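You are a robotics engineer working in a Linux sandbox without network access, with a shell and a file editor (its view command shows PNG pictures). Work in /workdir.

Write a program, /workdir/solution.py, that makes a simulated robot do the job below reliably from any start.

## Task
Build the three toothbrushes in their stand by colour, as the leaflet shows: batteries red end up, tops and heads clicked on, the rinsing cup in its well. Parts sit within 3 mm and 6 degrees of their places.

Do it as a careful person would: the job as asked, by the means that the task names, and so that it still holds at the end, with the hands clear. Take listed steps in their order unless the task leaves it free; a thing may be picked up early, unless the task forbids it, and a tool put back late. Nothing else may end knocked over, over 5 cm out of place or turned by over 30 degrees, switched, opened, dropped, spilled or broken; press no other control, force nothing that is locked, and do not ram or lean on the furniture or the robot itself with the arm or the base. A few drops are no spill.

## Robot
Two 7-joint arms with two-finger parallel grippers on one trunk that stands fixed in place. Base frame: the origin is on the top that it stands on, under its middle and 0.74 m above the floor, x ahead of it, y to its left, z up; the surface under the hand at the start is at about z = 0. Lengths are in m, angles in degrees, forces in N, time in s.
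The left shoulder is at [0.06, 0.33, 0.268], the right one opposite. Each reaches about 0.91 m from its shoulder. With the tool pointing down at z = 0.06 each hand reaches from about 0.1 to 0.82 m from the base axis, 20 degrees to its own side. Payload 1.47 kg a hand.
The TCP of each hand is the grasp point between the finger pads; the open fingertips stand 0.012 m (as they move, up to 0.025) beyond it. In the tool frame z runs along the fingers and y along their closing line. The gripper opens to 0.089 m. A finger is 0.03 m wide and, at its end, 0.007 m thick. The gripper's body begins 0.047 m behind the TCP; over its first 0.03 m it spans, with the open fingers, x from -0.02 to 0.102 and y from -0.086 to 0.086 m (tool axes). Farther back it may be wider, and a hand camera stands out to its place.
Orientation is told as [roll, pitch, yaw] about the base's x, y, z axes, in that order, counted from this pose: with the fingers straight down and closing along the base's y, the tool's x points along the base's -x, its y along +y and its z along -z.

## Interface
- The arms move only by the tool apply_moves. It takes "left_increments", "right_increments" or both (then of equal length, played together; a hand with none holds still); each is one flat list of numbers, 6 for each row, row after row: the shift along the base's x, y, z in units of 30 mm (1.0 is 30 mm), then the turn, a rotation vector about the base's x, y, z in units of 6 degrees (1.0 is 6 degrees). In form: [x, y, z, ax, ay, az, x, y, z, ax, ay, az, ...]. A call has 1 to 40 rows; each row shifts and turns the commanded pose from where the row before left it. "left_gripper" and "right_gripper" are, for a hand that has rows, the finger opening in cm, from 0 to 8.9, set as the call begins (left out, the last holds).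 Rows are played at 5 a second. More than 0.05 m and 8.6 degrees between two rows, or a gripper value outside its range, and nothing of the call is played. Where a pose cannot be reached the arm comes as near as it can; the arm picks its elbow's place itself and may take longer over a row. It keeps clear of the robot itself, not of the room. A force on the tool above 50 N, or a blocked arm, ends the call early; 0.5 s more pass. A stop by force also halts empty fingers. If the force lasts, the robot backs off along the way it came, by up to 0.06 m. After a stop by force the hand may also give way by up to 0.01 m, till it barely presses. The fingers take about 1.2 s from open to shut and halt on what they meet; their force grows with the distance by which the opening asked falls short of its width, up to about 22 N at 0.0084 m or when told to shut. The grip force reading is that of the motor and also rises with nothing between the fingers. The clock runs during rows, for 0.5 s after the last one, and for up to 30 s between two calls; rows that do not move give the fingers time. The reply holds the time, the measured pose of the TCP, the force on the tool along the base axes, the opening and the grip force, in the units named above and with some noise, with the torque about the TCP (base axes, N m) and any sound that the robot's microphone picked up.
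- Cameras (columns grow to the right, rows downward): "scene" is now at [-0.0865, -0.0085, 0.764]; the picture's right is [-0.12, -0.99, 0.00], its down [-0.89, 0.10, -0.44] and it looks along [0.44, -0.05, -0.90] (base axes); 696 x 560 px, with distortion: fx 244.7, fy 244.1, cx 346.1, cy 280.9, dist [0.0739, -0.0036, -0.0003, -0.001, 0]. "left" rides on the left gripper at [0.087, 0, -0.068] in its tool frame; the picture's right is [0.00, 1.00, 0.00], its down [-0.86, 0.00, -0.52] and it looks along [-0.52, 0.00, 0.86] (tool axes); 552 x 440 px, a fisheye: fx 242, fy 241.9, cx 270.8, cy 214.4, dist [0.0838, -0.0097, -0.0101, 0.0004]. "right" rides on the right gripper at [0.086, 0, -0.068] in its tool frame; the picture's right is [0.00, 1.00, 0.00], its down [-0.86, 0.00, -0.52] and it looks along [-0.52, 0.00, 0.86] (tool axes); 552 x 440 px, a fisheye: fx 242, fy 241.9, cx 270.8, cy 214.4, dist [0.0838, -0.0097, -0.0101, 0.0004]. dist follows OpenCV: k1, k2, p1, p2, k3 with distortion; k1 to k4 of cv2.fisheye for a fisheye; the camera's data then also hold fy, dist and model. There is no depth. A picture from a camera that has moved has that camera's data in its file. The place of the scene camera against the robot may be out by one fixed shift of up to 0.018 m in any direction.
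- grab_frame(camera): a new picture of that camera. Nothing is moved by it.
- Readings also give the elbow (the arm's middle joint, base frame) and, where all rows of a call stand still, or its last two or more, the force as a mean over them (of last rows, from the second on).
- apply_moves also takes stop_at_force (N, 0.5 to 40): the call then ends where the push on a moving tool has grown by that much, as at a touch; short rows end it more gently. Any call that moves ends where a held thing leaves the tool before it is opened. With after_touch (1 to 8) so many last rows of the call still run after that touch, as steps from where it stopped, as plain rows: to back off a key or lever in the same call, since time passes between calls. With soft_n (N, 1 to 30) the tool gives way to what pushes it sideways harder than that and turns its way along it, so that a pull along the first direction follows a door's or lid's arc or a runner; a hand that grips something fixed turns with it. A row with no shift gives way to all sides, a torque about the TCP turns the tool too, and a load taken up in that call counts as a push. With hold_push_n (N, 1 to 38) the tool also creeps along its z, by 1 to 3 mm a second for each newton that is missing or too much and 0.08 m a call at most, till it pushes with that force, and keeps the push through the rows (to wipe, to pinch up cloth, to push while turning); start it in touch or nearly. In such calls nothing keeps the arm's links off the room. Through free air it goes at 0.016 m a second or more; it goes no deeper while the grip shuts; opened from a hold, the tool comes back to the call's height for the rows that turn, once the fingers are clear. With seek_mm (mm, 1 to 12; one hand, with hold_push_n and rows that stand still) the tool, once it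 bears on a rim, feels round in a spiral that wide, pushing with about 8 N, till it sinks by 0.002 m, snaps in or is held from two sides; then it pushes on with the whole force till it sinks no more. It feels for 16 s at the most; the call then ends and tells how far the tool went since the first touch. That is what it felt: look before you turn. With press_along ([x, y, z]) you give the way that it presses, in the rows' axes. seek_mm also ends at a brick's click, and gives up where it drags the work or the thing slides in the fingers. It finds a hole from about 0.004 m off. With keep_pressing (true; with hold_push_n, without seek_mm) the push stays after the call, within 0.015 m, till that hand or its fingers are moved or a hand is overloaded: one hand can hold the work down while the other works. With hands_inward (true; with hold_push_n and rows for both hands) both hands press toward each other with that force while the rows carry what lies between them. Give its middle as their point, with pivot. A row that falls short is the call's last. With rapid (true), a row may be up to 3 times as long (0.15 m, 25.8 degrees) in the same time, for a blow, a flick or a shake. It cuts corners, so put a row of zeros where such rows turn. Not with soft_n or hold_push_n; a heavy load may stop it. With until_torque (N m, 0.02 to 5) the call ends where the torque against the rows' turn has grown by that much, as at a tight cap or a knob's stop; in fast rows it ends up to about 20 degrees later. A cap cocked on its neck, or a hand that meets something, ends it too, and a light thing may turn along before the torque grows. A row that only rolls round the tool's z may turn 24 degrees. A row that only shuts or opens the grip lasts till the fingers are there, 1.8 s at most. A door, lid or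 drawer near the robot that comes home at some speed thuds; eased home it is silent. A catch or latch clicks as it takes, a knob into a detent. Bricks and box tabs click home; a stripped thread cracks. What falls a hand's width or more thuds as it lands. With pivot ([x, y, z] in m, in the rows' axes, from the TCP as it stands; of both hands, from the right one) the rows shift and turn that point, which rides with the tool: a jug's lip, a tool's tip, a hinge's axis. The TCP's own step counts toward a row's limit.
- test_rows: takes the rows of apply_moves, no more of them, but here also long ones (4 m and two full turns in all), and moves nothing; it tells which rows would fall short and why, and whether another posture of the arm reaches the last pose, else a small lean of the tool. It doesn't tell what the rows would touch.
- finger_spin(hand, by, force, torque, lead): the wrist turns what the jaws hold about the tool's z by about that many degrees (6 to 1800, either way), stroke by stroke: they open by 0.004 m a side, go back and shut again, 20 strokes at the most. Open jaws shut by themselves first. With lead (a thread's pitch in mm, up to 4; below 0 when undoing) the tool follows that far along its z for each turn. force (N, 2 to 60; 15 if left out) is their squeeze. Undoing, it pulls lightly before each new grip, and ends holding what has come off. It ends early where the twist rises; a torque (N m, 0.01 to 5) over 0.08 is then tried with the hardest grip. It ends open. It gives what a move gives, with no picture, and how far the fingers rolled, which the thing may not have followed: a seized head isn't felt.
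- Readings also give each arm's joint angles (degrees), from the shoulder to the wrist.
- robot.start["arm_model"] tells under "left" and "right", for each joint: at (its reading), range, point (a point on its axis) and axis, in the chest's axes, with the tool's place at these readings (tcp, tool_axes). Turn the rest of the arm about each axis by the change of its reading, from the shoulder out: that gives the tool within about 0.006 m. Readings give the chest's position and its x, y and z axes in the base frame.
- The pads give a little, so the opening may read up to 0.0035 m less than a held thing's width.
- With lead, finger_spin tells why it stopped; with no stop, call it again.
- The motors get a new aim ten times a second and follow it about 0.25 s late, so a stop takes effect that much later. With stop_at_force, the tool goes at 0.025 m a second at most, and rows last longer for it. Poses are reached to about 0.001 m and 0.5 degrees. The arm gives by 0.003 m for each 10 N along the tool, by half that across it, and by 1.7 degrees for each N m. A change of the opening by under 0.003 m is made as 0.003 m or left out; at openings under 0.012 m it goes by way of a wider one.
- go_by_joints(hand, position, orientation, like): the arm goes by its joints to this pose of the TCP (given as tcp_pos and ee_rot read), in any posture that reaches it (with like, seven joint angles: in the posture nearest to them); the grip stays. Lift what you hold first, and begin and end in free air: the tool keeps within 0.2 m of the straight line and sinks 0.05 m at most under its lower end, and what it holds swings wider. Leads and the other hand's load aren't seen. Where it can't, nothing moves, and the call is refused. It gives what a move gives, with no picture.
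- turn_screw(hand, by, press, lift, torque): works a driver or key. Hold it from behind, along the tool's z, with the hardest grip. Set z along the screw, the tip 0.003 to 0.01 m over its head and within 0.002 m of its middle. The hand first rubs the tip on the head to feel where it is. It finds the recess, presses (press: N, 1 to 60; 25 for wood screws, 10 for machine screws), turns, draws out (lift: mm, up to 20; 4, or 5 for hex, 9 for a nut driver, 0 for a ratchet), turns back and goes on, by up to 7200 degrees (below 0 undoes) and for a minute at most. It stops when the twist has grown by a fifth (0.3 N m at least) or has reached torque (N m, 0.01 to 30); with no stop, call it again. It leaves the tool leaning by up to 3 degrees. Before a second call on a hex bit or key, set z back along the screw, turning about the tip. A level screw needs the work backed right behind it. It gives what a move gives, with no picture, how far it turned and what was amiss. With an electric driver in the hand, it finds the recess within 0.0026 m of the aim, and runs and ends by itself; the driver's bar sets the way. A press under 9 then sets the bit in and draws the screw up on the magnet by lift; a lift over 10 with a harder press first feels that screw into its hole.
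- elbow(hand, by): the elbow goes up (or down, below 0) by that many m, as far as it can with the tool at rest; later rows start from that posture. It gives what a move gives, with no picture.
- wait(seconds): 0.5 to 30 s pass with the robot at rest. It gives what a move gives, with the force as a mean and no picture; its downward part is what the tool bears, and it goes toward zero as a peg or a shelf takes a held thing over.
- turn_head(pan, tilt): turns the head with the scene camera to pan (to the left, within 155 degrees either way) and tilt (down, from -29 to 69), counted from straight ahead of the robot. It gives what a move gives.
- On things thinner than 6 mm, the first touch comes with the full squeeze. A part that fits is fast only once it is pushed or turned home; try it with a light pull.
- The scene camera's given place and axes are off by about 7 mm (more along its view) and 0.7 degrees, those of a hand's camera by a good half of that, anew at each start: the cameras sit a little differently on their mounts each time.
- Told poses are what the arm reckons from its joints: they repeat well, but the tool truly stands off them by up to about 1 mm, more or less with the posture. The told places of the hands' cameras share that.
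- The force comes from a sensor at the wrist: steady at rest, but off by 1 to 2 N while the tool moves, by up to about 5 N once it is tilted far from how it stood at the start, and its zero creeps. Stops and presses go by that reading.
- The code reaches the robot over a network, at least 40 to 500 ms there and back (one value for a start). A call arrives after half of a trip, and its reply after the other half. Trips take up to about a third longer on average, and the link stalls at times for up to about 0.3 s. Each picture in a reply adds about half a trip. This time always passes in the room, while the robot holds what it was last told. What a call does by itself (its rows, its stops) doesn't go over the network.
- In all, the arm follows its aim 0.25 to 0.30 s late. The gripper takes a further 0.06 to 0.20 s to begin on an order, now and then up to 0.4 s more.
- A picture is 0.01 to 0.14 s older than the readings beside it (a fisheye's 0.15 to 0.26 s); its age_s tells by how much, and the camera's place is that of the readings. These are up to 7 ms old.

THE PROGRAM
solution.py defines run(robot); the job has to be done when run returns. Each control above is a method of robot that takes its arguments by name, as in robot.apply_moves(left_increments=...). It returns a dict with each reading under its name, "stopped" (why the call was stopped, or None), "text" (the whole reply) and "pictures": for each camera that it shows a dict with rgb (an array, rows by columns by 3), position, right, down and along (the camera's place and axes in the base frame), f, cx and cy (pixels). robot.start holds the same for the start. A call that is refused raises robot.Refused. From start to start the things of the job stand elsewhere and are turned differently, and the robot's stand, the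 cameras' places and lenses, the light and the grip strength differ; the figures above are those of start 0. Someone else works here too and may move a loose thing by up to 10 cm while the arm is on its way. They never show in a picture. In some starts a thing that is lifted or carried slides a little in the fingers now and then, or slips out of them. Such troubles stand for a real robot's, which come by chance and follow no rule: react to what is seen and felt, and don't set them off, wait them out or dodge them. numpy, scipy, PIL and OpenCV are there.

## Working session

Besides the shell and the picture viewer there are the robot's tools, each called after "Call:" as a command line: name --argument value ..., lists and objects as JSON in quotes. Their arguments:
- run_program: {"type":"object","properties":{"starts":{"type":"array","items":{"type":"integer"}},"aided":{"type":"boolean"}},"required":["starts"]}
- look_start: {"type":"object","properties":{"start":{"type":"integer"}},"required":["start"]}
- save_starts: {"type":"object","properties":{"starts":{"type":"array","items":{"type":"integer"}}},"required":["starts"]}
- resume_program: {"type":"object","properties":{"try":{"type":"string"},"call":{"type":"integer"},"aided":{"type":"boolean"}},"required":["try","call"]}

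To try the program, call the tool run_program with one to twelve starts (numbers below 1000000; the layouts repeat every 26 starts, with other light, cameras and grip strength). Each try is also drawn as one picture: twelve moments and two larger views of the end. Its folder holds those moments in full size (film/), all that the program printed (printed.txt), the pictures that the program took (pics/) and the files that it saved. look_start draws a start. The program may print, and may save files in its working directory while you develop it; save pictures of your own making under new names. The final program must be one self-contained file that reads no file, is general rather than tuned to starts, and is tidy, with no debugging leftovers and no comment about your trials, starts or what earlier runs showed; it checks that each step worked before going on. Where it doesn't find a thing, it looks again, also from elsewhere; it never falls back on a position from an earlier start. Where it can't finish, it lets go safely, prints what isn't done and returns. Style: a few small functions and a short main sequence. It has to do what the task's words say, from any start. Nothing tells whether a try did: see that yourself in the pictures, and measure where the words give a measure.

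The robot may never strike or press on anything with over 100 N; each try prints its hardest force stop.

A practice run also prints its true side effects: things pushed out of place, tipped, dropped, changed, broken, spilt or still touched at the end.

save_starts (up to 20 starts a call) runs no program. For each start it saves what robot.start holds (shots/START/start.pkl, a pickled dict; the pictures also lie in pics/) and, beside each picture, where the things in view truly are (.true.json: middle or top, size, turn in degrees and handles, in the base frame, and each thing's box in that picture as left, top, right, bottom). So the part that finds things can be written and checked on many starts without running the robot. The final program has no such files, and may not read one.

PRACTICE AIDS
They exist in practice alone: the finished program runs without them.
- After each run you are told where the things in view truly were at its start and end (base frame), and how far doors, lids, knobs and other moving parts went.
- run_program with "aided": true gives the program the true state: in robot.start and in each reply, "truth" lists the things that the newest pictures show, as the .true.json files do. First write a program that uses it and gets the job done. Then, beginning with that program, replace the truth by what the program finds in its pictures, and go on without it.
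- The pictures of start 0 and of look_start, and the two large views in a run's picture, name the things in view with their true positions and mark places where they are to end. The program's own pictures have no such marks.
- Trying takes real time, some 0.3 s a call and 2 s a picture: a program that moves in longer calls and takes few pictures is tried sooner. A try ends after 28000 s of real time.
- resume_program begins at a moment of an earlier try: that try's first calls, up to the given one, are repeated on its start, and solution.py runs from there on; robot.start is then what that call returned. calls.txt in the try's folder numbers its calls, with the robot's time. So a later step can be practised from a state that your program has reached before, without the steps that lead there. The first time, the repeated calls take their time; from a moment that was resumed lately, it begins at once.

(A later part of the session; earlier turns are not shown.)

```bash
cd /workdir; wc -l src/*.py dev/*.py; cat src/a_base.py src/b_things.py src/c_see.py
```

```text
   84 src/a_base.py
   76 src/b_things.py
  152 src/c_see.py
  129 src/d_find.py
  175 src/e_hand.py
  193 src/f_bench.py
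  156 src/g_work.py
   37 dev/cal0.py
   30 dev/col.py
   62 dev/collect.py
   61 dev/debug.py
   10 dev/hand.py
   28 dev/lib0.py
   43 dev/lib1.py
   22 dev/meas.py
   17 dev/mont.py
   34 dev/off.py
   42 dev/prof.py
   23 dev/room.py
    3 dev/st.py
    6 dev/t1.py
   17 dev/t2.py
   22 dev/t3.py
   12 dev/t4.py
   23 dev/t5.py
   19 dev/t6.py
   81 dev/vis0.py
 1557 total
"""Builds three toothbrushes in their stand in the leaflet's order, then puts the cup in its well.

Poses are 4 x 4 matrices in the base frame. A part's z is its axis and its button or bristles face -x.
A hand's z runs from the TCP back to the wrist, its fingers close along y and its camera sits at -x.
"""
from dataclasses import dataclass
from itertools import product

import cv2
import numpy as np
from numpy.linalg import inv, norm
from scipy.spatial.transform import Rotation

MM = 0.001


class Setback(Exception):
    """A step did not work, so the robot has to look again."""


# ---------------------------------------------------------------- geometry

def pose(place=(0, 0, 0), yaw=0.0, pitch=0.0):
    (c, cp), (s, sp) = np.cos(np.radians([yaw, pitch])), np.sin(np.radians([yaw, pitch]))
    x, y, z = place
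    return np.array([[c * cp, -s, c * sp, x], [s * cp, c, s * sp, y], [-sp, 0, cp, z], [0, 0, 0, 1]])


def put(T, points):
    return points @ T[:3, :3].T + T[:3, 3]


def raised(T, height):
    return pose((0, 0, height)) @ T


def moved(T, step):
    """T after a shift and a turn (rotation vector) about its own origin, both in base axes."""
    T = T.copy()
    T[:3, :3] = Rotation.from_rotvec(step[3:]).as_matrix() @ T[:3, :3]
    T[:3, 3] += step[:3]
    return T


def step_between(A, B):
    return np.r_[B[:3, 3] - A[:3, 3], Rotation.from_matrix(B[:3, :3] @ A[:3, :3].T).as_rotvec()]


def distance(A, B):
    return norm(A[:3, 3] - B[:3, 3])


def yaw_of(T):
    return np.degrees(np.arctan2(-T[0, 1], T[1, 1]))


def pitch_of(T):
    return np.degrees(np.arctan2(-T[2, 0], T[2, 2]))


def wrapped(angle):
    return (angle + 180) % 360 - 180


def unit(v):
    return v / (norm(v, axis=-1, keepdims=True) + 1e-12)


def lathe(*profile, sides=32):
    """Points of a round body about z, from (height, radius) pairs in mm."""
    heights, radii = np.transpose(profile)
    levels = np.union1d(heights, np.arange(heights[0], heights[-1], 10))
    a = np.linspace(0, 2 * np.pi, sides, endpoint=False)
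    return np.array([(r * c, r * s, z) for z, r in zip(levels, np.interp(levels, heights, radii))
                     for c, s in zip(np.cos(a), np.sin(a))]) * MM


def lattice(xs, ys, zs):
    return np.array(list(product(xs, ys, zs)), float) * MM


def slab(xs, ys, top):
    """Points on the top and the bottom of a box, from its limits in mm."""
    return lattice(*(np.linspace(a, b, int((b - a) / 10) + 1) for a, b in (xs, ys)), [0, top])


# ---------------------------------------------------------------- the things of the job

@dataclass(eq=False)
class Kind:
    name: str
    pieces: list                # convex pieces of its outline: (points, colour), None for the part's own colour
    length: float
    width: float
    pinch: float                # how far above its foot the pads take it
    lying: tuple                # height of the middle of its foot, and its pitch, when it lies on the table
    seat: float                 # height of its foot once it is built in
    rim: float                  # height of what it has to pass to get there
    entered: float              # with its foot below this height it is past that rim
    click: float = 0            # the push that clicks it home
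    squeeze: float = 0          # the opening asked for to hold it
    mark: np.ndarray = None     # white spot that shows its front


def spot(radius, height, *depths):
    """Points of a round spot that faces -x."""
    across = np.linspace(-radius, radius, 9)
    points = lattice(np.negative(depths), across, across)
    return points[norm(points[:, 1:], axis=1) <= radius * MM] + [0, 0, height * MM]


GRIP = Kind('grip', [(lathe((0, 12.8), (25, 14.8), (66, 14.8)), None),
                     (lathe((66, 11.7), (72, 11.7), (74, 10.3)), None)],
            length=.074, width=.0296, pinch=.055, lying=(.0148, 90), seat=.010, rim=.030, entered=.017)
BATTERY = Kind('battery', [(lathe((0, 7), (31, 7)), 'dark'), (lathe((31, 7), (49, 7)), 'red')],
               length=.050, width=.014, pinch=.050, lying=(.007, 90), seat=.046, rim=.084, entered=.065)
TOP = Kind('top', [(lathe((0, 14.7), (15, 14.6), (30, 14.2), (42, 13.2), (52, 10.7), (58, 8.2), (58.7, 6.4)), None)],
           length=.074, width=.029, pinch=.035, lying=(.016, 94), seat=.076, rim=.097, entered=.0805,
           click=24, mark=spot(4.5, 33, 14.5))
HEAD = Kind('head', [(lathe((0, 7.5), (14, 7.2), (32, 4.1)), None), (lathe((32, 4.1), (44, 3.3), (60, 3.3)), None),
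                     (put(pose((0, 0, .066), pitch=90), lathe((-3, 7), (4.5, 7))), None)],
            length=.073, width=.014, pinch=.034, lying=(.0075, 90), seat=.134, rim=.150, entered=.148,
            click=18, mark=spot(6, 66, 5, 8, 11))
CUP = Kind('cup', [(lathe((0, 22.7), (80, 29.1), (82, 27.8)), None)],
           length=.082, width=.058, pinch=.065, lying=(.0227, 85.5), seat=.010, rim=.030, entered=.016, squeeze=.053)

COLOURS = ('blue', 'pink', 'green')
WELLS = {'blue': .06, 'pink': 0, 'green': -.06, 'yellow': -.1265}      # along the stand's y; its front faces -x
RINGS = [(lathe((30, 22.2), sides=48) + [0, WELLS[colour], 0], colour) for colour in COLOURS]
STAND = slab((-52, 43), (-168.5, 94), 30)
BLOCK = slab((-50, 50), (-85, 85), 32)
DECK = .032         # no higher than this are the stand and the block
PEG = .018          # height of a head's foot in the block
LEAFLET = np.r_[put(pose(pitch=27), lattice([0], range(-210, 211, 15), range(0, 301, 15))),
                put(pose(pitch=27), lattice(range(15, 70, 15), [-210, 210], range(150, 301, 15))),
                lattice(range(60, 200, 15), [-210, 210], range(0, 100, 15))]


@dataclass(eq=False)
class Part:
    kind: Kind
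    colour: str
    pose: np.ndarray = None     # None while it is not known where it is
    built: bool = False

    def __str__(self):
        return f'{self.colour} {self.kind.name}' + ' (red end up)' * (self.kind is BATTERY)

    @property
    def pieces(self):
        return [(points, colour or self.colour) for points, colour in self.kind.pieces]

    @property
    def tint(self):
        return self.pieces[-1][1]

    @property
    def points(self):
        mark = [] if self.kind.mark is None else [self.kind.mark[::7]]
        return np.concatenate([points[::3] for points, _ in self.pieces] + mark + [[[0, 0, self.kind.length]]])


# ---------------------------------------------------------------- seeing

TABLE_RGB = np.array([.59, .50, .37], np.float32)
HUES = {'blue': (195, 250, .2), 'green': (72, 160, .22), 'pink': (325, 374, .27), 'red': (356, 378, .58),
        'yellow': (37, 58, .66), 'wood': (18, 33, .5)}      # hue from, hue to, least saturation
CELL = 3 * MM
GRID = np.stack(np.meshgrid(np.arange(0, .72, CELL), np.arange(-.63, .63, CELL), [0], indexing='ij'), -1)[:, :, 0]


def sample(image, pixels):
    flat = pixels.reshape(len(pixels), -1, 2).astype(np.float32)
    return cv2.remap(image, flat, None, cv2.INTER_LINEAR).reshape(pixels.shape[:-1] + image.shape[2:])


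class View:
    """A hand camera's picture, colour-balanced on the table. mount is that camera's measured error of place."""

    def __init__(self, picture, mount):
        self.picture, self.mount, self.masks = picture, mount, {}
        self.told = pose(picture['position'])
        self.told[:3, :3] = Rotation.from_matrix(np.c_[picture['right'], picture['down'], picture['along']]).as_matrix()
        rgb = picture['rgb'].astype(np.float32)
        table = sample(rgb, self.pixels(GRID[30:180:4, 20:-20:4])).reshape(-1, 3)
        table = table[table[:, 0] > .5 * np.percentile(table[:, 0], 98)]
        self.rgb = rgb * TABLE_RGB / np.median(table, axis=0)
        self.hue, self.saturation, self.value = cv2.split(cv2.cvtColor(cv2.GaussianBlur(self.rgb, (0, 0), .7), cv2.COLOR_RGB2HSV))

    @property
    def frame(self):
        return self.told @ self.mount

    def project(self, rays):
        lens = self.picture
        side = norm(rays[..., :2], axis=-1) + 1e-12
        angle = np.minimum(np.arctan2(side, rays[..., 2]), 1.45)
        scale = angle * np.polyval([*lens['dist'][::-1], 1], angle ** 2) / side
        return rays[..., :2] * scale[..., None] * [lens['f'], lens['fy']] + [lens['cx'], lens['cy']]

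    def pixels(self, points):
        return self.project(put(inv(self.frame), points))

    def mask(self, colour):
        if colour not in self.masks:
            chroma = self.saturation * self.value
            if colour == 'dark':
                mask = (self.value < .27) & (chroma < .075)
            elif colour == 'open':      # not hidden by the hand, the lens's rim or a part
                mask = sum(self.mask(other) for other in ('dark', *WELLS)) == 0
                mask[int(self.picture['cy']) + 165:] = False
            elif colour == 'white':
                mask = (self.saturation < .26) & (self.value > .3)
            else:
                low, high, least = HUES[colour]
                mask = ((self.hue - low) % 360 < high - low) & (self.saturation > least) & (chroma > .03)
            self.masks[colour] = mask.astype(np.float32)
        return self.masks[colour]


def shares(views, points, *colours):
    """Per colour and point, the share of the views with a free sight of the point that show the colour there."""
    hits = seen = 0
    for view in views:
        pixels = view.pixels(points)
        steepness = np.maximum(unit(view.frame[:3, 3] - points)[..., 2], 0) ** 2
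        free, *found = (sample(view.mask(colour), pixels) for colour in ('open', *colours))
        hits, seen = hits + steepness * np.array(found), seen + steepness * np.maximum(found, free)
    return hits / np.maximum(seen, .08 * len(views))


def outline(pieces, T):
    """Per convex piece at T (camera axes): points of the joint silhouette and its outward normals there."""
    bodies = [put(T, points) for points, _ in pieces]
    axis = unit(np.concatenate(bodies).mean(0))
    plane = np.linalg.svd(axis[None])[2][1:]
    plane[1] = np.cross(axis, plane[0])

    def flat(points):
        return points @ plane.T / np.maximum(points @ axis, 1e-3)[:, None]

    rims = [body[cv2.convexHull(flat(body).astype(np.float32) * 1e3, returnPoints=False)[:, 0]] for body in bodies]
    for rim in rims:
        ahead = np.roll(rim, -1, 0)
        along = np.r_[0, np.cumsum(norm(unit(ahead) - unit(rim), axis=1))]
        spots = np.interp(np.arange(0, along[-1], max(.007, along[-1] / 100)), along, np.arange(len(along)))
        edge, part = spots.astype(int), spots[:, None] % 1
        points, normals = rim[edge] * (1 - part) + ahead[edge] * part, unit(np.cross(ahead[edge], rim[edge]))
        free = np.ones(len(points), bool)
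        for other in rims:
            if other is not rim:
                free &= ((unit(points) + .002 * normals) @ np.cross(np.roll(other, -1, 0), other).T > 0).any(1)
        yield points[free], normals[free]


def edges(view, pieces, T, reach, floor):
    """Outline points and normals (camera axes) in free sight, and how many pixels farther out the real edge lies."""
    found, f = [], view.picture['f']
    local = inv(view.frame) @ T
    steps = np.arange(-1, 1.001, 1 / np.ceil(2 * max(2, reach * f / norm(local[:3, 3])) + 4))
    steps *= len(steps) // 2 / 2
    middles = (steps[1:] + steps[:-1]) / 2
    for (points, normals), (_, colour) in zip(outline(pieces, local), pieces):
        if not len(points):
            continue
        pixels = view.project(unit(points)[:, None] + normals[:, None] * steps[:, None] / f)
        inside = sample(view.mask(colour), pixels) > .5
        nearness = np.where(inside[:, :-1] & ~inside[:, 1:] & (abs(middles) < steps[-1] - 2), abs(middles), np.inf)
        window = np.clip(nearness.argmin(1)[:, None] + np.arange(-4, 5), 0, len(middles) - 1)
        change = np.diff(sample(view.rgb, pixels), axis=1)[np.arange(len(points))[:, None], window]
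        slope = np.maximum((change * unit(change.sum(1))[:, None]).sum(2), 0) ** 2 + 1e-12
        offset = np.where(np.isfinite(nearness.min(1)), (slope * middles[window]).sum(1) / slope.sum(1), np.inf)
        outside = len(steps) // 2 + 5
        clear = (sample(view.mask('open'), pixels[:, outside]) > .5) | inside[:, outside]
        keep = (clear | np.isfinite(offset)) & (put(view.frame, points)[:, 2] > floor)
        found.append(np.c_[points, normals, offset][keep])
    found = np.concatenate(found)
    return found[:, :3], found[:, 3:6], found[:, 6]


def on_table(shift=10 * MM, turn=0):
    """Freedoms for fit: likely steps (shift, rotation vector) of a thing that rests on something."""
    return np.diag([shift, shift, 0, 0, 0, np.radians(turn)])


def fit(views, pieces, T, freedoms, floor=-1, reaches=(9, 6, 3, 2), calibrate=False):
    """Moves T until the outline lies on the edges in the views; also gives the share of the outline that does.

    With calibrate, the mount of the camera that took the views is fitted too.
    """
    play = np.diag([4 * MM, 4 * MM, 8 * MM, .005, .005, .005]) * calibrate
    total, match = np.zeros(len(freedoms) + 6), 0
    for reach in reaches:
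        rows, offsets, scales = [], [], []
        for view in views:
            points, normals, offset = edges(view, pieces, T, reach * MM, floor)
            scale = view.picture['f'] / norm(points, axis=1)
            outward = normals @ view.frame[:3, :3].T
            by_thing = np.c_[outward, np.cross(put(view.frame, points) - T[:3, 3], outward)] @ freedoms.T
            rows.append(np.c_[by_thing, -np.c_[normals, np.cross(points, normals)] @ play] * scale[:, None])
            offsets.append(offset)
            scales.append(scale)
        rows, offsets, scales = map(np.concatenate, (rows, offsets, scales))
        hit, step = np.isfinite(offsets), np.zeros(len(total))
        for _ in range(4):
            weighted = rows[hit].T / (1 + ((offsets - rows @ step) / np.maximum(scales * reach * MM / 4, .6))[hit] ** 2)
            step = np.linalg.solve(weighted @ rows[hit] + np.eye(len(step)), weighted @ offsets[hit] - total)
        total += step
        T = moved(T, step[:-6] @ freedoms)
        views[0].mount[:] = views[0].mount @ moved(np.eye(4), step[-6:] @ play)
        match = np.sum(abs(offsets - rows @ step) < np.maximum(1, scales * .8 * MM)) / max(len(offsets), 25)
    return T, match
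```

```bash
cd /workdir; cat src/d_find.py src/e_hand.py
```

```text
# ---------------------------------------------------------------- finding

def best_match(layers, yaws):
    """The place and yaw where templates fit maps of the table best. layers: (map, template points, weight)."""
    best, half = (-np.inf, None), 90
    for yaw in yaws:
        total = 0
        for chart, points, weight in layers:
            kernel = np.zeros((2 * half + 1,) * 2, np.float32)
            cells = np.round(put(pose(yaw=yaw), points)[:, :2] / CELL).astype(int) + half
            np.add.at(kernel, tuple(cells.T), weight / len(points))
            total = total + cv2.filter2D(chart.astype(np.float32), -1, kernel, borderType=cv2.BORDER_CONSTANT)
        if total.max() > best[0]:
            best = total.max(), pose(GRID.reshape(-1, 3)[total.argmax()], yaw)
    return best


def find_box(views, box, colour):
    """The pose of the stand or the block (but for a half turn), or None."""
    chart, = shares(views, GRID + box.max(0) * [0, 0, 1], colour)
    outward = np.sign(box - box.mean(0))
    border = ((box == box.min(0)) | (box == box.max(0)))[:, :2].any(1)
    layers = [(chart, box, 1), (chart, (box - 5 * MM * outward)[border], 1), (chart, (box + 8 * MM * outward)[border], -1)]
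    score, T = best_match(layers, range(0, 180, 3))
    return fit(views, [(box, colour)], T, on_table(turn=3))[0] if score > 1 else None


def find_stand(views):
    def ringed(T):
        return sum(shares(views, put(T, .9 * ring + .1 * ring.mean(0)), colour).mean() for ring, colour in RINGS)

    T = find_box(views, STAND, 'white')
    return None if T is None else max(T, T @ pose(STAND.mean(0) * [2, 2, 0], 180), key=ringed)


def find_leaflet(views):
    white, = shares(views, GRID, 'white')
    foot = lattice(range(4, 60, 8), range(-205, 206, 10), [0])
    front = lattice([-5, -12, -20], range(-205, 206, 10), [0])
    sides = lattice(range(4, 40, 4), [-225, -215, 215, 225], [0])
    score, T = best_match([(white, foot, 1), (white, front, -.7), (white, sides, -.3)], range(-40, 41, 2))
    return T if score > .45 else None


def filled(views, part, poses):
    """For each pose, how much of the part's inside shows in its colours."""
    parts = []
    for points, colour in part.pieces:
        core = (points + points.mean(0))[::max(1, len(points) // 23)] / 2
        parts.append(shares(views, np.array([put(T, core) for T in poses]), colour)[0].mean(1))
    return np.mean(parts, axis=0)


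def blobs(chart):
    count, labels, stats, middles = cv2.connectedComponentsWithStats((chart > .6).astype(np.uint8))
    return [GRID[0, 0] + np.r_[middles[i, ::-1], 0] * CELL for i in range(1, count) if stats[i, cv2.CC_STAT_AREA] > 2]


def upright(T):
    return T[2, 2] > .9


def lying_pose(kind, place, yaw):
    """A part on its side with its coloured middle at place. A lying top's button faces sideways."""
    height, pitch = kind.lying
    middle = kind.pieces[1][0][:, 2].mean() if kind is BATTERY else .4 * kind.length
    return pose((*place[:2], height), yaw) @ pose((-middle, 0, 0), pitch=pitch) @ pose(yaw=-90)


def refit(views, part, T, reaches=(9, 6, 3, 2)):
    """Fits a resting part near T. The score is 1 if both its edges and its inside show as they should."""
    floor = DECK if T[2, 3] > 5 * MM and upright(T) else -1
    T, match = fit(views, part.pieces, T, on_table(turn=0 if upright(T) else 15), floor, reaches)
    return T, match * min(1, filled(views, part, [T])[0] / .6)


def guesses(views, part, high, low, loose):
    for place in filter(loose, blobs(high)):
        for foot in (0, PEG) if part.kind is HEAD else (0,):
            yield pose(place + [0, 0, foot])
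    for place in filter(loose, blobs(low)):
        poses = [lying_pose(part.kind, place, yaw) for yaw in range(0, 360, 15)]
        best = filled(views, part, poses).argmax()
        yield from (poses[best], poses[best - 12])


def overlap(a, b):
    axes = [put(T, np.outer(np.linspace(.15, .65, 6), [0, 0, part.kind.length])) for part, T in (a, b)]
    return norm(axes[0][:, None] - axes[1], axis=2).min() < .3 * (a[0].kind.width + b[0].kind.width)


def find_parts(views, parts, loose):
    """Sets the poses of the parts that are found at places that loose() accepts, and None for the others."""
    tints = sorted({part.tint for part in parts})
    high, low = (dict(zip(tints, shares(views, GRID + [0, 0, z * MM], *tints))) for z in (42, 9))
    found = []
    for part in {(part.kind, part.tint): part for part in parts}.values():
        for T in guesses(views, part, high[part.tint], low[part.tint], loose):
            if filled(views, part, [T])[0] > .3:
                found.append((*refit(views, part, T), part))
    taken = []
    for part in parts:
        part.pose = None
    for T, score, like in sorted(found, key=lambda entry: -entry[1]):
        part = next((p for p in parts if p.pose is None and (p.kind, p.tint) == (like.kind, like.tint)), None)
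        if part and score > .35 and not any(overlap((part, T), other) for other in taken):
            taken.append((part, T))
            part.pose = faced(views, part, T)[0] if upright(T) else T


def faced(views, part, T):
    """T turned about its axis so that the button or bristles are where the views show them, and how well they show."""
    if part.kind.mark is None:
        return T, 0
    turns = np.arange(-180, 180, 1.0)
    poses = np.array([T @ pose(yaw=turn) for turn in turns])
    marks = np.array([put(P, part.kind.mark) for P in poses])
    hits = seen = 0
    for view in views:
        sight = view.frame[:3, 3] - marks.mean(1)
        facing = np.clip((unit(sight) * -poses[:, :3, 0]).sum(1) * 3, 0, 1) / norm(sight, axis=1) ** 2
        pixels = view.pixels(marks)
        weight = facing * (sample(view.value, pixels) > .05).mean(1)
        hits, seen = hits + weight * sample(view.rgb.min(2) * (view.saturation < .36), pixels).mean(1), seen + weight
    score = hits / np.maximum(seen, .3 * np.max(seen) + 1e-9)
    peak = np.maximum(score - .75 * score.max(), 0) * (abs(wrapped(turns - turns[score.argmax()])) < 40)
    return T @ pose(yaw=np.angle(peak @ np.exp(1j * np.radians(turns)), deg=True)), score.max()


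# ---------------------------------------------------------------- the hands

WRIST = np.array([0, 0, .247])
NEUTRAL = [0, -30, 0, 130, 0, 70, 0]        # joint angles with the elbow up and the wrist unwound
ROBOT = np.concatenate([lathe((0, 65), (12, 65), (13, 50), (330, 50), sides=12) + [.06, y, 0] for y in (.33, -.33)]
                       + [lathe((0, 44), (60, 44), sides=12), lattice(range(-40, 66, 15), [-25, 0, 25], [70, 110]),
                          lattice([-20, 10], [-25, 0, 25], range(110, 450, 20))])
ROOM = np.array([.78, -.70])                # the walls ahead and to the right begin no nearer than this


def fingertips(opening):
    return np.interp(opening, [.03, .05, .089], [.025, .0226, .012])


def hand_boxes(opening):
    """Boxes (lowest corner, highest corner) that hold the half of the hand at y > 0."""
    pad, tip = opening / MM / 2, fingertips(opening) / MM
    out, up = (np.interp(pad, [0, 15, 29, 44.5], knuckle) for knuckle in ([51, 65, 76, 87], [39, 47, 55, 69]))
    return MM * np.array([[(-15, pad, -tip), (15, pad + 9, 45 - tip)],
                          [(-15, pad, 12 - tip), (15, pad + 13, 45 - tip)],
                          [(-9, pad, 38 - tip), (9, pad + 27, up)],
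                          [(-9, pad, up - 22), (9, out - 12, up)],
                          [(-9, 0, up - 8), (9, out + 2, up + 20)],
                          [(-33, 0, 47), (22, 53, 80)],
                          [(-37, 0, 70), (37, 53, 150)],
                          [(30, 0, 82), (56, 17, 122)],
                          [(-111, 0, 80), (-76, 14, 100)],
                          [(-100, 0, 67), (-76, 14, 80)],
                          [(-90, 0, 85), (-37, 14, 125)],
                          [(-42, 0, 150), (42, 42, 200)],
                          [(-95, 0, 205), (95, 95, 290)]])


def crowding(T, boxes, obstacles):
    """0 where the boxes at T have plenty of room, more the nearer they come to things, infinite where they touch."""
    local = put(inv(T), obstacles[norm(obstacles - put(T, WRIST / 2), axis=1) < .24])
    local[:, 1] = abs(local[:, 1])
    beyond = np.maximum(np.maximum(boxes[:, 0] - local[:, None], local[:, None] - boxes[:, 1]), 0)
    corners = put(T, boxes[:, list(product((0, 1), repeat=3)), [0, 1, 2]].reshape(-1, 8, 3))
    room = np.minimum(ROOM[0] - corners[..., 0], corners[..., 1] - ROOM[1]).min(1)
    gaps = np.minimum(np.sqrt((beyond ** 2).sum(2).min(0, initial=1)), room)
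    gaps[2:] = np.minimum(gaps[2:], corners[2:, :, 2].min(1))
    return np.inf if gaps.min() < 2 * MM else np.sum(np.maximum(1 - gaps / (25 * MM), 0) ** 3) * 3


def rows_along(start, path, stride=np.inf, turn=np.inf):
    rows = []
    for A, B in zip([start] + path, path):
        step = step_between(A, B)
        count = int(np.ceil(max(norm(step[:3]) / stride, np.degrees(norm(step[3:])) / turn, 1)))
        rows += [np.r_[step[:3] / .03, np.degrees(step[3:]) / 6] / count] * count
    return rows


class Hand:
    def __init__(self, robot, side):
        self.robot, self.side, self.sign = robot, side, 1 if side == 'left' else -1
        self.shoulder = np.array([.06, .33 * self.sign, .268])
        self.rest = pose((.30, .50 * self.sign, .32), 150 * self.sign)
        self.mount = np.eye(4)
        self.load = self.hold = None    # the part it holds, and that part's pose in the hand
        self.clicked = False
        self.read(robot.start)
        self.aim = self.pose

    def read(self, reply):
        self.pose = pose(reply[f'{self.side}_tcp_pos'])
        self.pose[:3, :3] = Rotation.from_euler('xyz', reply[f'{self.side}_ee_rot'], degrees=True).as_matrix()
        self.opening, self.joints = reply[f'{self.side}_opening'], reply[f'{self.side}_joint angles']
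        self.support = reply[f'{self.side}_wrist_force'][2]
        self.clicked |= any(sound in str(reply.get('heard')) for sound in ('snap', 'click'))
        return reply

    def look(self):
        self.read(self.robot.wait(seconds=.5))
        return View(self.robot.grab_frame(camera=self.side)['pictures'][self.side], self.mount)

    def bearing(self, T):
        x, y, _ = put(T, WRIST) - self.shoulder
        return np.degrees(np.arctan2(y, x))

    def twist(self, T, near=160):
        """The hand's yaw against the arm's direction, as the wrist is wound: 180 is the middle of its range."""
        return near + wrapped(self.sign * (yaw_of(T) - self.bearing(T)) - near)

    def effort(self, T):
        """How awkward a pose is for the arm."""
        arm, twist = put(T, WRIST) - self.shoulder, self.twist(T)
        if not -8 < twist < 328 or norm(arm[:2]) < .17 or norm(arm) > .70:
            return np.inf
        strains = [(45 - twist) / 35, (twist - 290) / 20, (.29 - norm(arm[:2])) / .045, (norm(arm) - .55) / .06]
        return np.sum(np.maximum(strains, 0) ** 2) + (pitch_of(T) / 35) ** 2

    def across(self, A, B, twist=160):
        """Poses from A to B that keep off the arm's own shoulder and turn the wrist the way it can go."""
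        yaws = [self.bearing(T) + self.sign * self.twist(T, near) for T, near in ((A, twist), (B, 160))]
        ends = np.array([[*T[:3, 3], yaw, pitch_of(T)] for T, yaw in zip((A, B), yaws)])
        count = int(np.ceil(max(distance(A, B) / .025, abs(ends[1, 3:] - ends[0, 3:]).max() / 7.5, 1)))
        nearest = min(.3, *norm(ends[:, :2] - self.shoulder[:2], axis=1))
        path = []
        for x, y, z, yaw, pitch in np.linspace(*ends, count + 1):
            out = [x, y] - self.shoulder[:2]
            path.append(pose((*(self.shoulder[:2] + out * max(1, nearest / norm(out))), z), yaw, pitch))
        return path

    def can_follow(self, path):
        rows = rows_along(self.aim, path)
        try:
            return 'every row is in reach' in self.robot.test_rows(**{f'{self.side}_increments': np.ravel(rows).tolist()})['text']
        except self.robot.Refused:
            return False

    def play(self, path, stride=.04, still=0, **options):
        """Moves along a path and tells why it was stopped, if it was."""
        rows = rows_along(self.aim, path, stride, 8) + [np.zeros(6)] * still
        for first in range(0, len(rows), 40):
            increments = {f'{self.side}_increments': np.ravel(rows[first:first + 40]).tolist()}
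            stopped = self.read(self.robot.apply_moves(**increments, **options))['stopped']
            if stopped:
                break
        off = step_between(self.pose, path[-1])
        self.aim = self.pose if stopped or norm(off[:3]) > 2.5 * MM or norm(off[3:]) > .03 else path[-1]
        if self.load and self.opening < self.load.kind.width - 6 * MM:
            part, self.load, part.pose = self.load, None, None
            raise Setback(f'the {part} slipped out of the fingers')
        return stopped

    def move(self, path, **options):
        """Moves through free air."""
        stopped = self.play(path, **options)
        if not stopped and self.aim is not path[-1] and distance(self.pose, path[-1]) < .03:
            stopped = self.play(path[-1:], **options)
        if stopped or distance(self.pose, path[-1]) > 4 * MM:
            raise Setback(f'the {self.side} hand did not get where it was going')

    def line_up(self, T):
        """Brings the foot of the held part as exactly as can be to where it is with the hand at T."""
        self.move([T], still=1)
        for _ in range(4):
            miss = (T @ self.hold - self.pose @ self.hold)[:3, 3] * [1, 1, 0]
            if norm(miss) < .3 * MM:
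                break
            self.move([pose(.8 * miss) @ self.aim], still=1)

    def lower(self, depth, force):
        """Goes down by depth or till it meets something, and tells whether it did."""
        return bool(self.play([raised(self.aim, -depth)], stride=4 * MM, stop_at_force=force))

    def press(self, force, **options):
        self.play([self.aim], still=7, hold_push_n=force, press_along=[0, 0, -1], **options)
        self.aim = self.pose

    def ease(self, unloaded):
        """Rises till the hand no longer presses on anything."""
        for _ in range(5):
            if self.support - unloaded < 2:
                break
            self.play([raised(self.aim, .3 * MM * (self.support - unloaded))], still=2)

    def set_opening(self, opening):
        self.play([self.aim], still=3, **{f'{self.side}_gripper': round(opening * 100, 2)})

    def unwind(self):
        """Takes the arm from any start to its neutral posture, high above the table."""
        self.play([raised(self.aim, max(0, .37 - self.aim[2, 3]))])
        ready = pose((.36, .30 * self.sign, .37), 170 * self.sign)
        self.play(self.across(self.aim, ready, self.joints[6] + 180))
        try:
            self.read(self.robot.go_by_joints(hand=self.side, position=ready[:3, 3].tolist(),
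                                              orientation=[0, 0, 170 * self.sign], like=NEUTRAL))
        except self.robot.Refused:
            pass
        self.aim = self.pose
```

```bash
cd /workdir; cat src/f_bench.py src/g_work.py
```

```text
# ---------------------------------------------------------------- the bench: what is where, and ways across it

HOVER = .07
OUTLOOKS = [(.34, .36, 30), (.36, .06, 0), (.36, .14, 130), (.32, .42, 190)]        # x, y, yaw of the left hand
OTHER_OUTLOOKS = [(.44, .44, 90), (.42, .20, 50), (.26, .10, 70), (.30, .22, 220)]


class Bench:
    def __init__(self, robot):
        self.hands = [Hand(robot, 'left'), Hand(robot, 'right')]
        self.parts = [Part(kind, colour) for kind in (GRIP, BATTERY, TOP, HEAD) for colour in COLOURS]
        self.parts.append(Part(CUP, 'yellow'))
        self.stand = self.block = self.leaflet = None

    def part(self, kind, colour):
        return next(part for part in self.parts if (part.kind, part.colour) == (kind, colour))

    def seat(self, part):
        return self.stand @ pose((0, WELLS[part.colour], part.kind.seat))

    def obstacles(self, *but):
        things = [(self.stand, STAND), (self.block, BLOCK), (self.leaflet, LEAFLET)]
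        things += [(self.seat(part) if part.built else part.pose, part.points) for part in self.parts
                   if part not in but and all(part is not hand.load for hand in self.hands)]
        return np.concatenate([ROBOT] + [put(T, points) for T, points in things if T is not None])

    def way(self, hand, A, B, boxes, twist=160):
        """Up from A, across at the lowest height with room to spare, and down to B."""
        obstacles, best = self.obstacles(), (np.inf, None)
        lowest = max(A[2, 3], B[2, 3])
        for height in np.arange(lowest, max(.40, lowest + .01), .02):
            level = hand.across(raised(A, height - A[2, 3]), raised(B, height - B[2, 3]), twist)
            worst = max(min(crowding(T, boxes, obstacles), 99) for T in level)
            if worst + 3 * height < best[0]:
                best = worst + 3 * height, [level[:1], level[1:], [B]]
            if worst < .05:
                break
        return best[1]

    def travel(self, hand, T, **options):
        for other in self.hands:
            if other is not hand and distance(other.aim, other.rest) > .02:
                self.fly(other, other.rest)
        self.fly(hand, T, **options)

    def fly(self, hand, T, **options):
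        for leg in self.way(hand, hand.aim, T, boxes_of(hand.opening, hand.load, hand.hold), hand.joints[6] + 180):
            if len(leg) > 1 or norm(step_between(hand.aim, leg[0])) > 2 * MM:
                hand.move(leg, **options)

    def look_round(self, outlooks=OUTLOOKS):
        views = []
        for hand in sorted(self.hands, key=lambda hand: -distance(hand.aim, hand.rest)):
            for x, y, yaw in outlooks:
                self.travel(hand, pose((x, y * hand.sign, .30), yaw * hand.sign))
                views.append(hand.look())
        return views

    def calibrate(self, views):
        """Measures how each hand's camera sits on its mount, from the stand's rings seen from several sides."""
        for hand in reversed(self.hands):
            own = [view for view in views if view.mount is hand.mount]
            for twist, height, ahead in ((230, .2, 0), (140, .14, .03), (50, .14, -.03), (50, .22, .05)):
                T = pose(self.stand[:3, 3], hand.bearing(self.stand) + hand.sign * twist) @ pose((ahead, 0, height))
                while crowding(T, hand_boxes(hand.opening), self.obstacles()) > .1 and T[2, 3] < .3:
                    T = raised(T, .02)
                self.travel(hand, T)
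                own.append(hand.look())
            self.stand, _ = fit(own, RINGS, self.stand, on_table(turn=5), reaches=(12, 9, 6, 3, 2, 2), calibrate=True)

    def find_fixtures(self, views):
        found = find_stand(views), find_box(views, BLOCK, 'wood'), find_leaflet(views)
        self.stand, self.block, self.leaflet = (old if new is None else new for new, old
                                                in zip(found, (self.stand, self.block, self.leaflet)))

    def find_loose_parts(self, views):
        def loose(place):
            return not (covers(self.stand, STAND, place) or covers(self.leaflet, LEAFLET, place))

        parts = [part for part in self.parts if not part.built and all(part is not hand.load for hand in self.hands)]
        find_parts(views, parts, loose)
        for head in parts:
            if head.kind is HEAD and head.pose is not None and head.pose[2, 3] == PEG and self.block is not None:
                head.pose = head.pose @ pose(yaw=(yaw_of(self.block) - yaw_of(head.pose) + 90) % 180 - 90)

    def survey(self, wanted=None):
        """Looks over the whole table; from other places too if the wanted part is not found."""
        views = []
        for outlooks in (OUTLOOKS, OTHER_OUTLOOKS):
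            views += self.look_round(outlooks)
            self.find_fixtures(views)
            self.find_loose_parts(views)
            if wanted is None or wanted.pose is not None:
                return
        raise Setback(f'the {wanted} is nowhere to be seen')

    def get_ready(self):
        for hand in self.hands:
            hand.unwind()
        views = []
        for outlooks in (OUTLOOKS, OTHER_OUTLOOKS):
            if self.stand is None:
                views += self.look_round(outlooks)
                self.find_fixtures(views)
        if self.stand is None:
            raise Setback('the stand is nowhere to be seen')
        self.calibrate(views)
        self.find_fixtures(views)
        self.find_loose_parts(views)


def covers(T, points, place):
    return T is not None and np.all((points.min(0) < put(inv(T), place))[:2] & (put(inv(T), place) < points.max(0))[:2])


def boxes_of(opening, part=None, hold=None):
    if part is None:
        return hand_boxes(opening)
    points = put(hold, part.points)
    return np.r_[hand_boxes(opening), [[points.min(0) * [1, 0, 1], points.max(0)]]]


# ---------------------------------------------------------------- choosing a hand and a grasp

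def wide(part):
    return part.kind.width + 15 * MM


def upright_grasps(part):
    """Hand poses on a standing part, each with a cost: a top is best held with its button toward the camera."""
    for yaw, pitch in product(range(-180, 180, 180 if part.kind is HEAD else 15), (0, -20, 20, -35, 35)):
        if part.kind is not HEAD or pitch == 0:
            cost = .5 * (part.kind.mark is not None and abs(yaw) > 30) + .002 * abs(yaw) * (part.kind is TOP)
            yield part.pose @ pose((0, 0, part.kind.pinch), yaw, pitch) @ pose((0, 0, 10 * MM)), cost


def lying_grasps(part, leans):
    """Hand poses on a lying part that lean toward its upper end, with the fingertips just clear of the table."""
    kind, axis = part.kind, part.pose[:3, 2]
    along = pose(part.pose[:3, 3] * [1, 1, 0], np.degrees(np.arctan2(axis[1], axis[0])))
    for lean, (yaw, sign) in product(leans, ((0, 1), (180, -1))):
        reach = max(18 * MM, .75 * kind.width - 4 * MM) if lean else .35 * kind.length
        height = max(2.5 * MM, kind.width / 2 - 13 * MM) + 15 * MM * np.sin(np.radians(lean))
        yield along @ pose((reach, 0, height), yaw, sign * lean) @ pose((0, 0, fingertips(kind.width))), 0


def free_spots(bench, part):
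    """Places on the table with nothing near them, and a cost for how far from the part they are."""
    obstacles = bench.obstacles(part)[::2, :2]
    spots = [place for place in lattice(range(200, 641, 40), range(-560, 561, 40), [0])
             if norm(obstacles - place[:2], axis=1).min() > .075]
    return [(place, 2 * norm(place - part.pose[:3, 3]) + 10 * max(abs(place[1]) - .48, 0)) for place in spots]


def choose(bench, part, grasps, targets, dearest=np.inf):
    """The easiest (hand, part's pose in that hand, target) for taking the part to one of the targets, or None."""
    boxes, obstacles, known = hand_boxes(wide(part)), bench.obstacles(part), {}
    beside = bench.obstacles(*[other for other in bench.parts if other is part or other.built and other.colour == part.colour])

    def tightness(T, obstacles):
        key = np.round(T + 1e-7, 3).tobytes()
        if key not in known:
            known[key] = max(crowding(raised(T, height), boxes, obstacles) for height in (0, .03, HOVER))
        return known[key]

    options = []
    for hand, (grasp, cost) in product(bench.hands, grasps):
        cost += hand.effort(grasp)
        if cost == np.inf or tightness(grasp, obstacles) == np.inf:
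            continue
        hold, best = inv(grasp) @ part.pose, (np.inf, None)
        ends = [(T, T @ inv(hold), extra) for T, extra in targets]
        ends = [(extra + hand.effort(end) + abs(hand.twist(end) - hand.twist(grasp)) / 600, T, end) for T, end, extra in ends]
        for least, T, end in sorted(ends, key=lambda entry: entry[0])[:60]:
            if least < best[0]:
                best = min(best, (least + tightness(end, beside), T), key=lambda entry: entry[0])
        options.append((cost + tightness(grasp, obstacles) + best[0], hand, hold, best[1]))
    for cost, hand, hold, T in sorted(options, key=lambda entry: entry[0])[:25]:
        if cost < dearest and feasible(bench, hand, part.pose @ inv(hold), T @ inv(hold), boxes_of(part.kind.width, part, hold)):
            DEBUG_plan(part, cost, hand, hold, T)
            return hand, hold, T


def feasible(bench, hand, grasp, end, boxes):
    """Asks the robot whether the arm can go to the grasp and on from there to the end."""
    def sparse(legs):
        return legs[0] + legs[1][:-1][4::5] + legs[1][-1:] + legs[2]

    above, over = raised(grasp, HOVER), raised(end, HOVER)
    there = bench.way(hand, hand.aim, above, hand_boxes(hand.opening), hand.joints[6] + 180)
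    return hand.can_follow(sparse(there) + [grasp] + sparse(bench.way(hand, above, over, boxes)) + [end])


# ---------------------------------------------------------------- the work

def take(bench, hand, part, hold):
    """Looks at the part from above its grasp, grips it and lifts it."""
    bench.travel(hand, raised(part.pose @ inv(hold), HOVER), **{f'{hand.side}_gripper': round(wide(part) * 100, 2)})
    T, score = refit([hand.look()], part, part.pose)
    DEBUG_seen(hand, part, T, score)
    if score < .4:
        part.pose = None
        raise Setback(f'the {part} is not where it was')
    part.pose = T
    hand.move([raised(T @ inv(hold), HOVER)], **{f'{hand.side}_gripper': round(wide(part) * 100, 2)})
    if hand.lower(HOVER, force=4):
        raise Setback(f'the fingers met something on their way down to the {part}')
    hand.set_opening(part.kind.squeeze)
    if abs(hand.opening - part.kind.width) > 5 * MM:
        hand.set_opening(wide(part))
        raise Setback(f'the fingers did not close on the {part}')
    hand.load, hand.hold = part, inv(hand.pose) @ part.pose
    hand.hold[1, 3] = 0
    DEBUG_held(hand, 'grasped', hand.look())
    hand.move([raised(hand.aim, HOVER)], stride=.02)


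def let_go(hand):
    part, hand.load = hand.load, None
    part.pose = hand.pose @ hand.hold
    hand.set_opening(wide(part))
    hand.move([raised(hand.aim, HOVER)], stride=.02)


def set_down(bench, hand, target):
    part = hand.load
    bench.travel(hand, raised(target @ inv(hand.hold), .03))
    DEBUG_held(hand, 'set', hand.look())
    hand.lower(.04, force=3)
    let_go(hand)
    part.pose = target


def stand_up(bench, part):
    """Stands a lying part on the table. If the hand cannot lean over it, it is first laid somewhere better."""
    spots = free_spots(bench, part)
    standing = [(pose(place, yaw), cost) for (place, cost), yaw in product(spots, range(0, 360, 30))]
    plan = choose(bench, part, list(lying_grasps(part, (35, 40, 45, 50, 55))), standing, dearest=9)
    if plan is None:
        lying = []
        for (place, cost), yaw in product(spots, range(0, 360, 30)):
            T = lying_pose(part.kind, place, yaw)
            grasp, _ = list(lying_grasps(Part(part.kind, part.colour, T), [40]))[1]
            cost += min(hand.effort(grasp) for hand in bench.hands)
            lying.append((T, cost, grasp))
        obstacles, boxes = bench.obstacles(part), hand_boxes(wide(part))
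        lying = [(T, cost + crowding(grasp, boxes, obstacles)) for T, cost, grasp in sorted(lying, key=lambda entry: entry[1])[:200]]
        plan = choose(bench, part, list(lying_grasps(part, [0])), lying)
    if plan is None:
        raise Setback(f'no hand can get at the {part}')
    hand, hold, target = plan
    take(bench, hand, part, hold)
    set_down(bench, hand, target)


def measure_seat(bench, view, part):
    """Where the part's foot has to go, as this view shows it."""
    if part.kind in (GRIP, CUP):
        T, score = fit([view], [(STAND, 'white')], bench.stand, on_table(turn=3))
        T2, rings = fit([view], RINGS, T, on_table(2 * MM, turn=.5), reaches=(4, 3, 2))
        DEBUG_stand(bench, T, score, T2, rings)
        if score < .3:
            raise Setback('the stand is not where it was')
        bench.stand = T2
        return bench.seat(part)[:3, 3]
    below = bench.part(TOP if part.kind is HEAD else GRIP, part.colour)
    T, score = refit([view], below, bench.seat(below), reaches=(5, 3, 2, 2))
    DEBUG_seen(None, below, T, score)
    if score < .25:
        raise Setback(f'the {below} is not where it was')
    return np.r_[T[:2, 3], part.kind.seat]


def insert(bench, hand, target):
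    """Puts the held part on its seat and clicks it home if it is that kind."""
    part, kind = hand.load, hand.load.kind
    entry = kind.rim - kind.seat
    bench.travel(hand, raised(target @ inv(hand.hold), entry + .04))
    view = hand.look()
    DEBUG_held(hand, 'over', view)
    target = pose(measure_seat(bench, view, part), yaw_of(target))
    hand.move([raised(target @ inv(hand.hold), entry + .04)])
    hand.line_up(raised(target @ inv(hand.hold), entry + 6 * MM))
    unloaded, hand.clicked = hand.support, False
    hand.lower(entry + 9 * MM, force=4)
    DEBUG_foot(hand, 'lowered')
    if (hand.pose @ hand.hold)[2, 3] > kind.entered:
        hand.press(6, seek_mm=5)
        DEBUG_foot(hand, 'sought')
    if (hand.pose @ hand.hold)[2, 3] > kind.entered:
        raise Setback(f'the {part} does not go in')
    if kind.click and not hand.clicked:
        hand.press(kind.click)
        DEBUG_foot(hand, 'pressed')
    hand.ease(unloaded)
    DEBUG_foot(hand, 'eased')
    let_go(hand)
    view = hand.look()
    T, score = fit([view], part.pieces, bench.seat(part), np.diag([2, 2, 3, 0, 0, 0]) * MM, DECK)
    DEBUG_seen(hand, part, T, score, faced([view], part, T))
    part.built = True


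def build_in(bench, part):
    yaws = range(0, 360, 360 if part.kind.mark is not None else 15)
    plan = choose(bench, part, list(upright_grasps(part)), [(bench.seat(part) @ pose(yaw=yaw), 0) for yaw in yaws])
    if plan is None:
        raise Setback(f'no hand can take the {part} to its place')
    hand, hold, target = plan
    take(bench, hand, part, hold)
    insert(bench, hand, target)


def recover(bench):
    for hand in bench.hands:
        hand.play([raised(hand.aim, HOVER)] if hand.aim[2, 3] < .25 else [hand.aim])
        if hand.load:
            part = hand.load
            spots = sorted(free_spots(bench, part), key=lambda s: s[1] + hand.effort(pose(s[0], yaw_of(hand.pose @ hand.hold)) @ inv(hand.hold)))
            set_down(bench, hand, pose(spots[0][0], yaw_of(hand.pose @ hand.hold)))


def finish(bench, part):
    look_again = False
    for _ in range(7):
        try:
            if look_again:
                recover(bench)
            if look_again or part.pose is None:
                bench.survey(part)
            look_again = False
            (build_in if upright(part.pose) else stand_up)(bench, part)
        except Setback as setback:
            print(f'{setback}; looking again')
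            look_again = True
        if part.built:
            return


def run(robot):
    bench = Bench(robot)
    bench.get_ready()
    for part in bench.parts:
        finish(bench, part)
    for hand in bench.hands:
        bench.fly(hand, hand.rest)
    print('not done:', [str(part) for part in bench.parts if not part.built])
```

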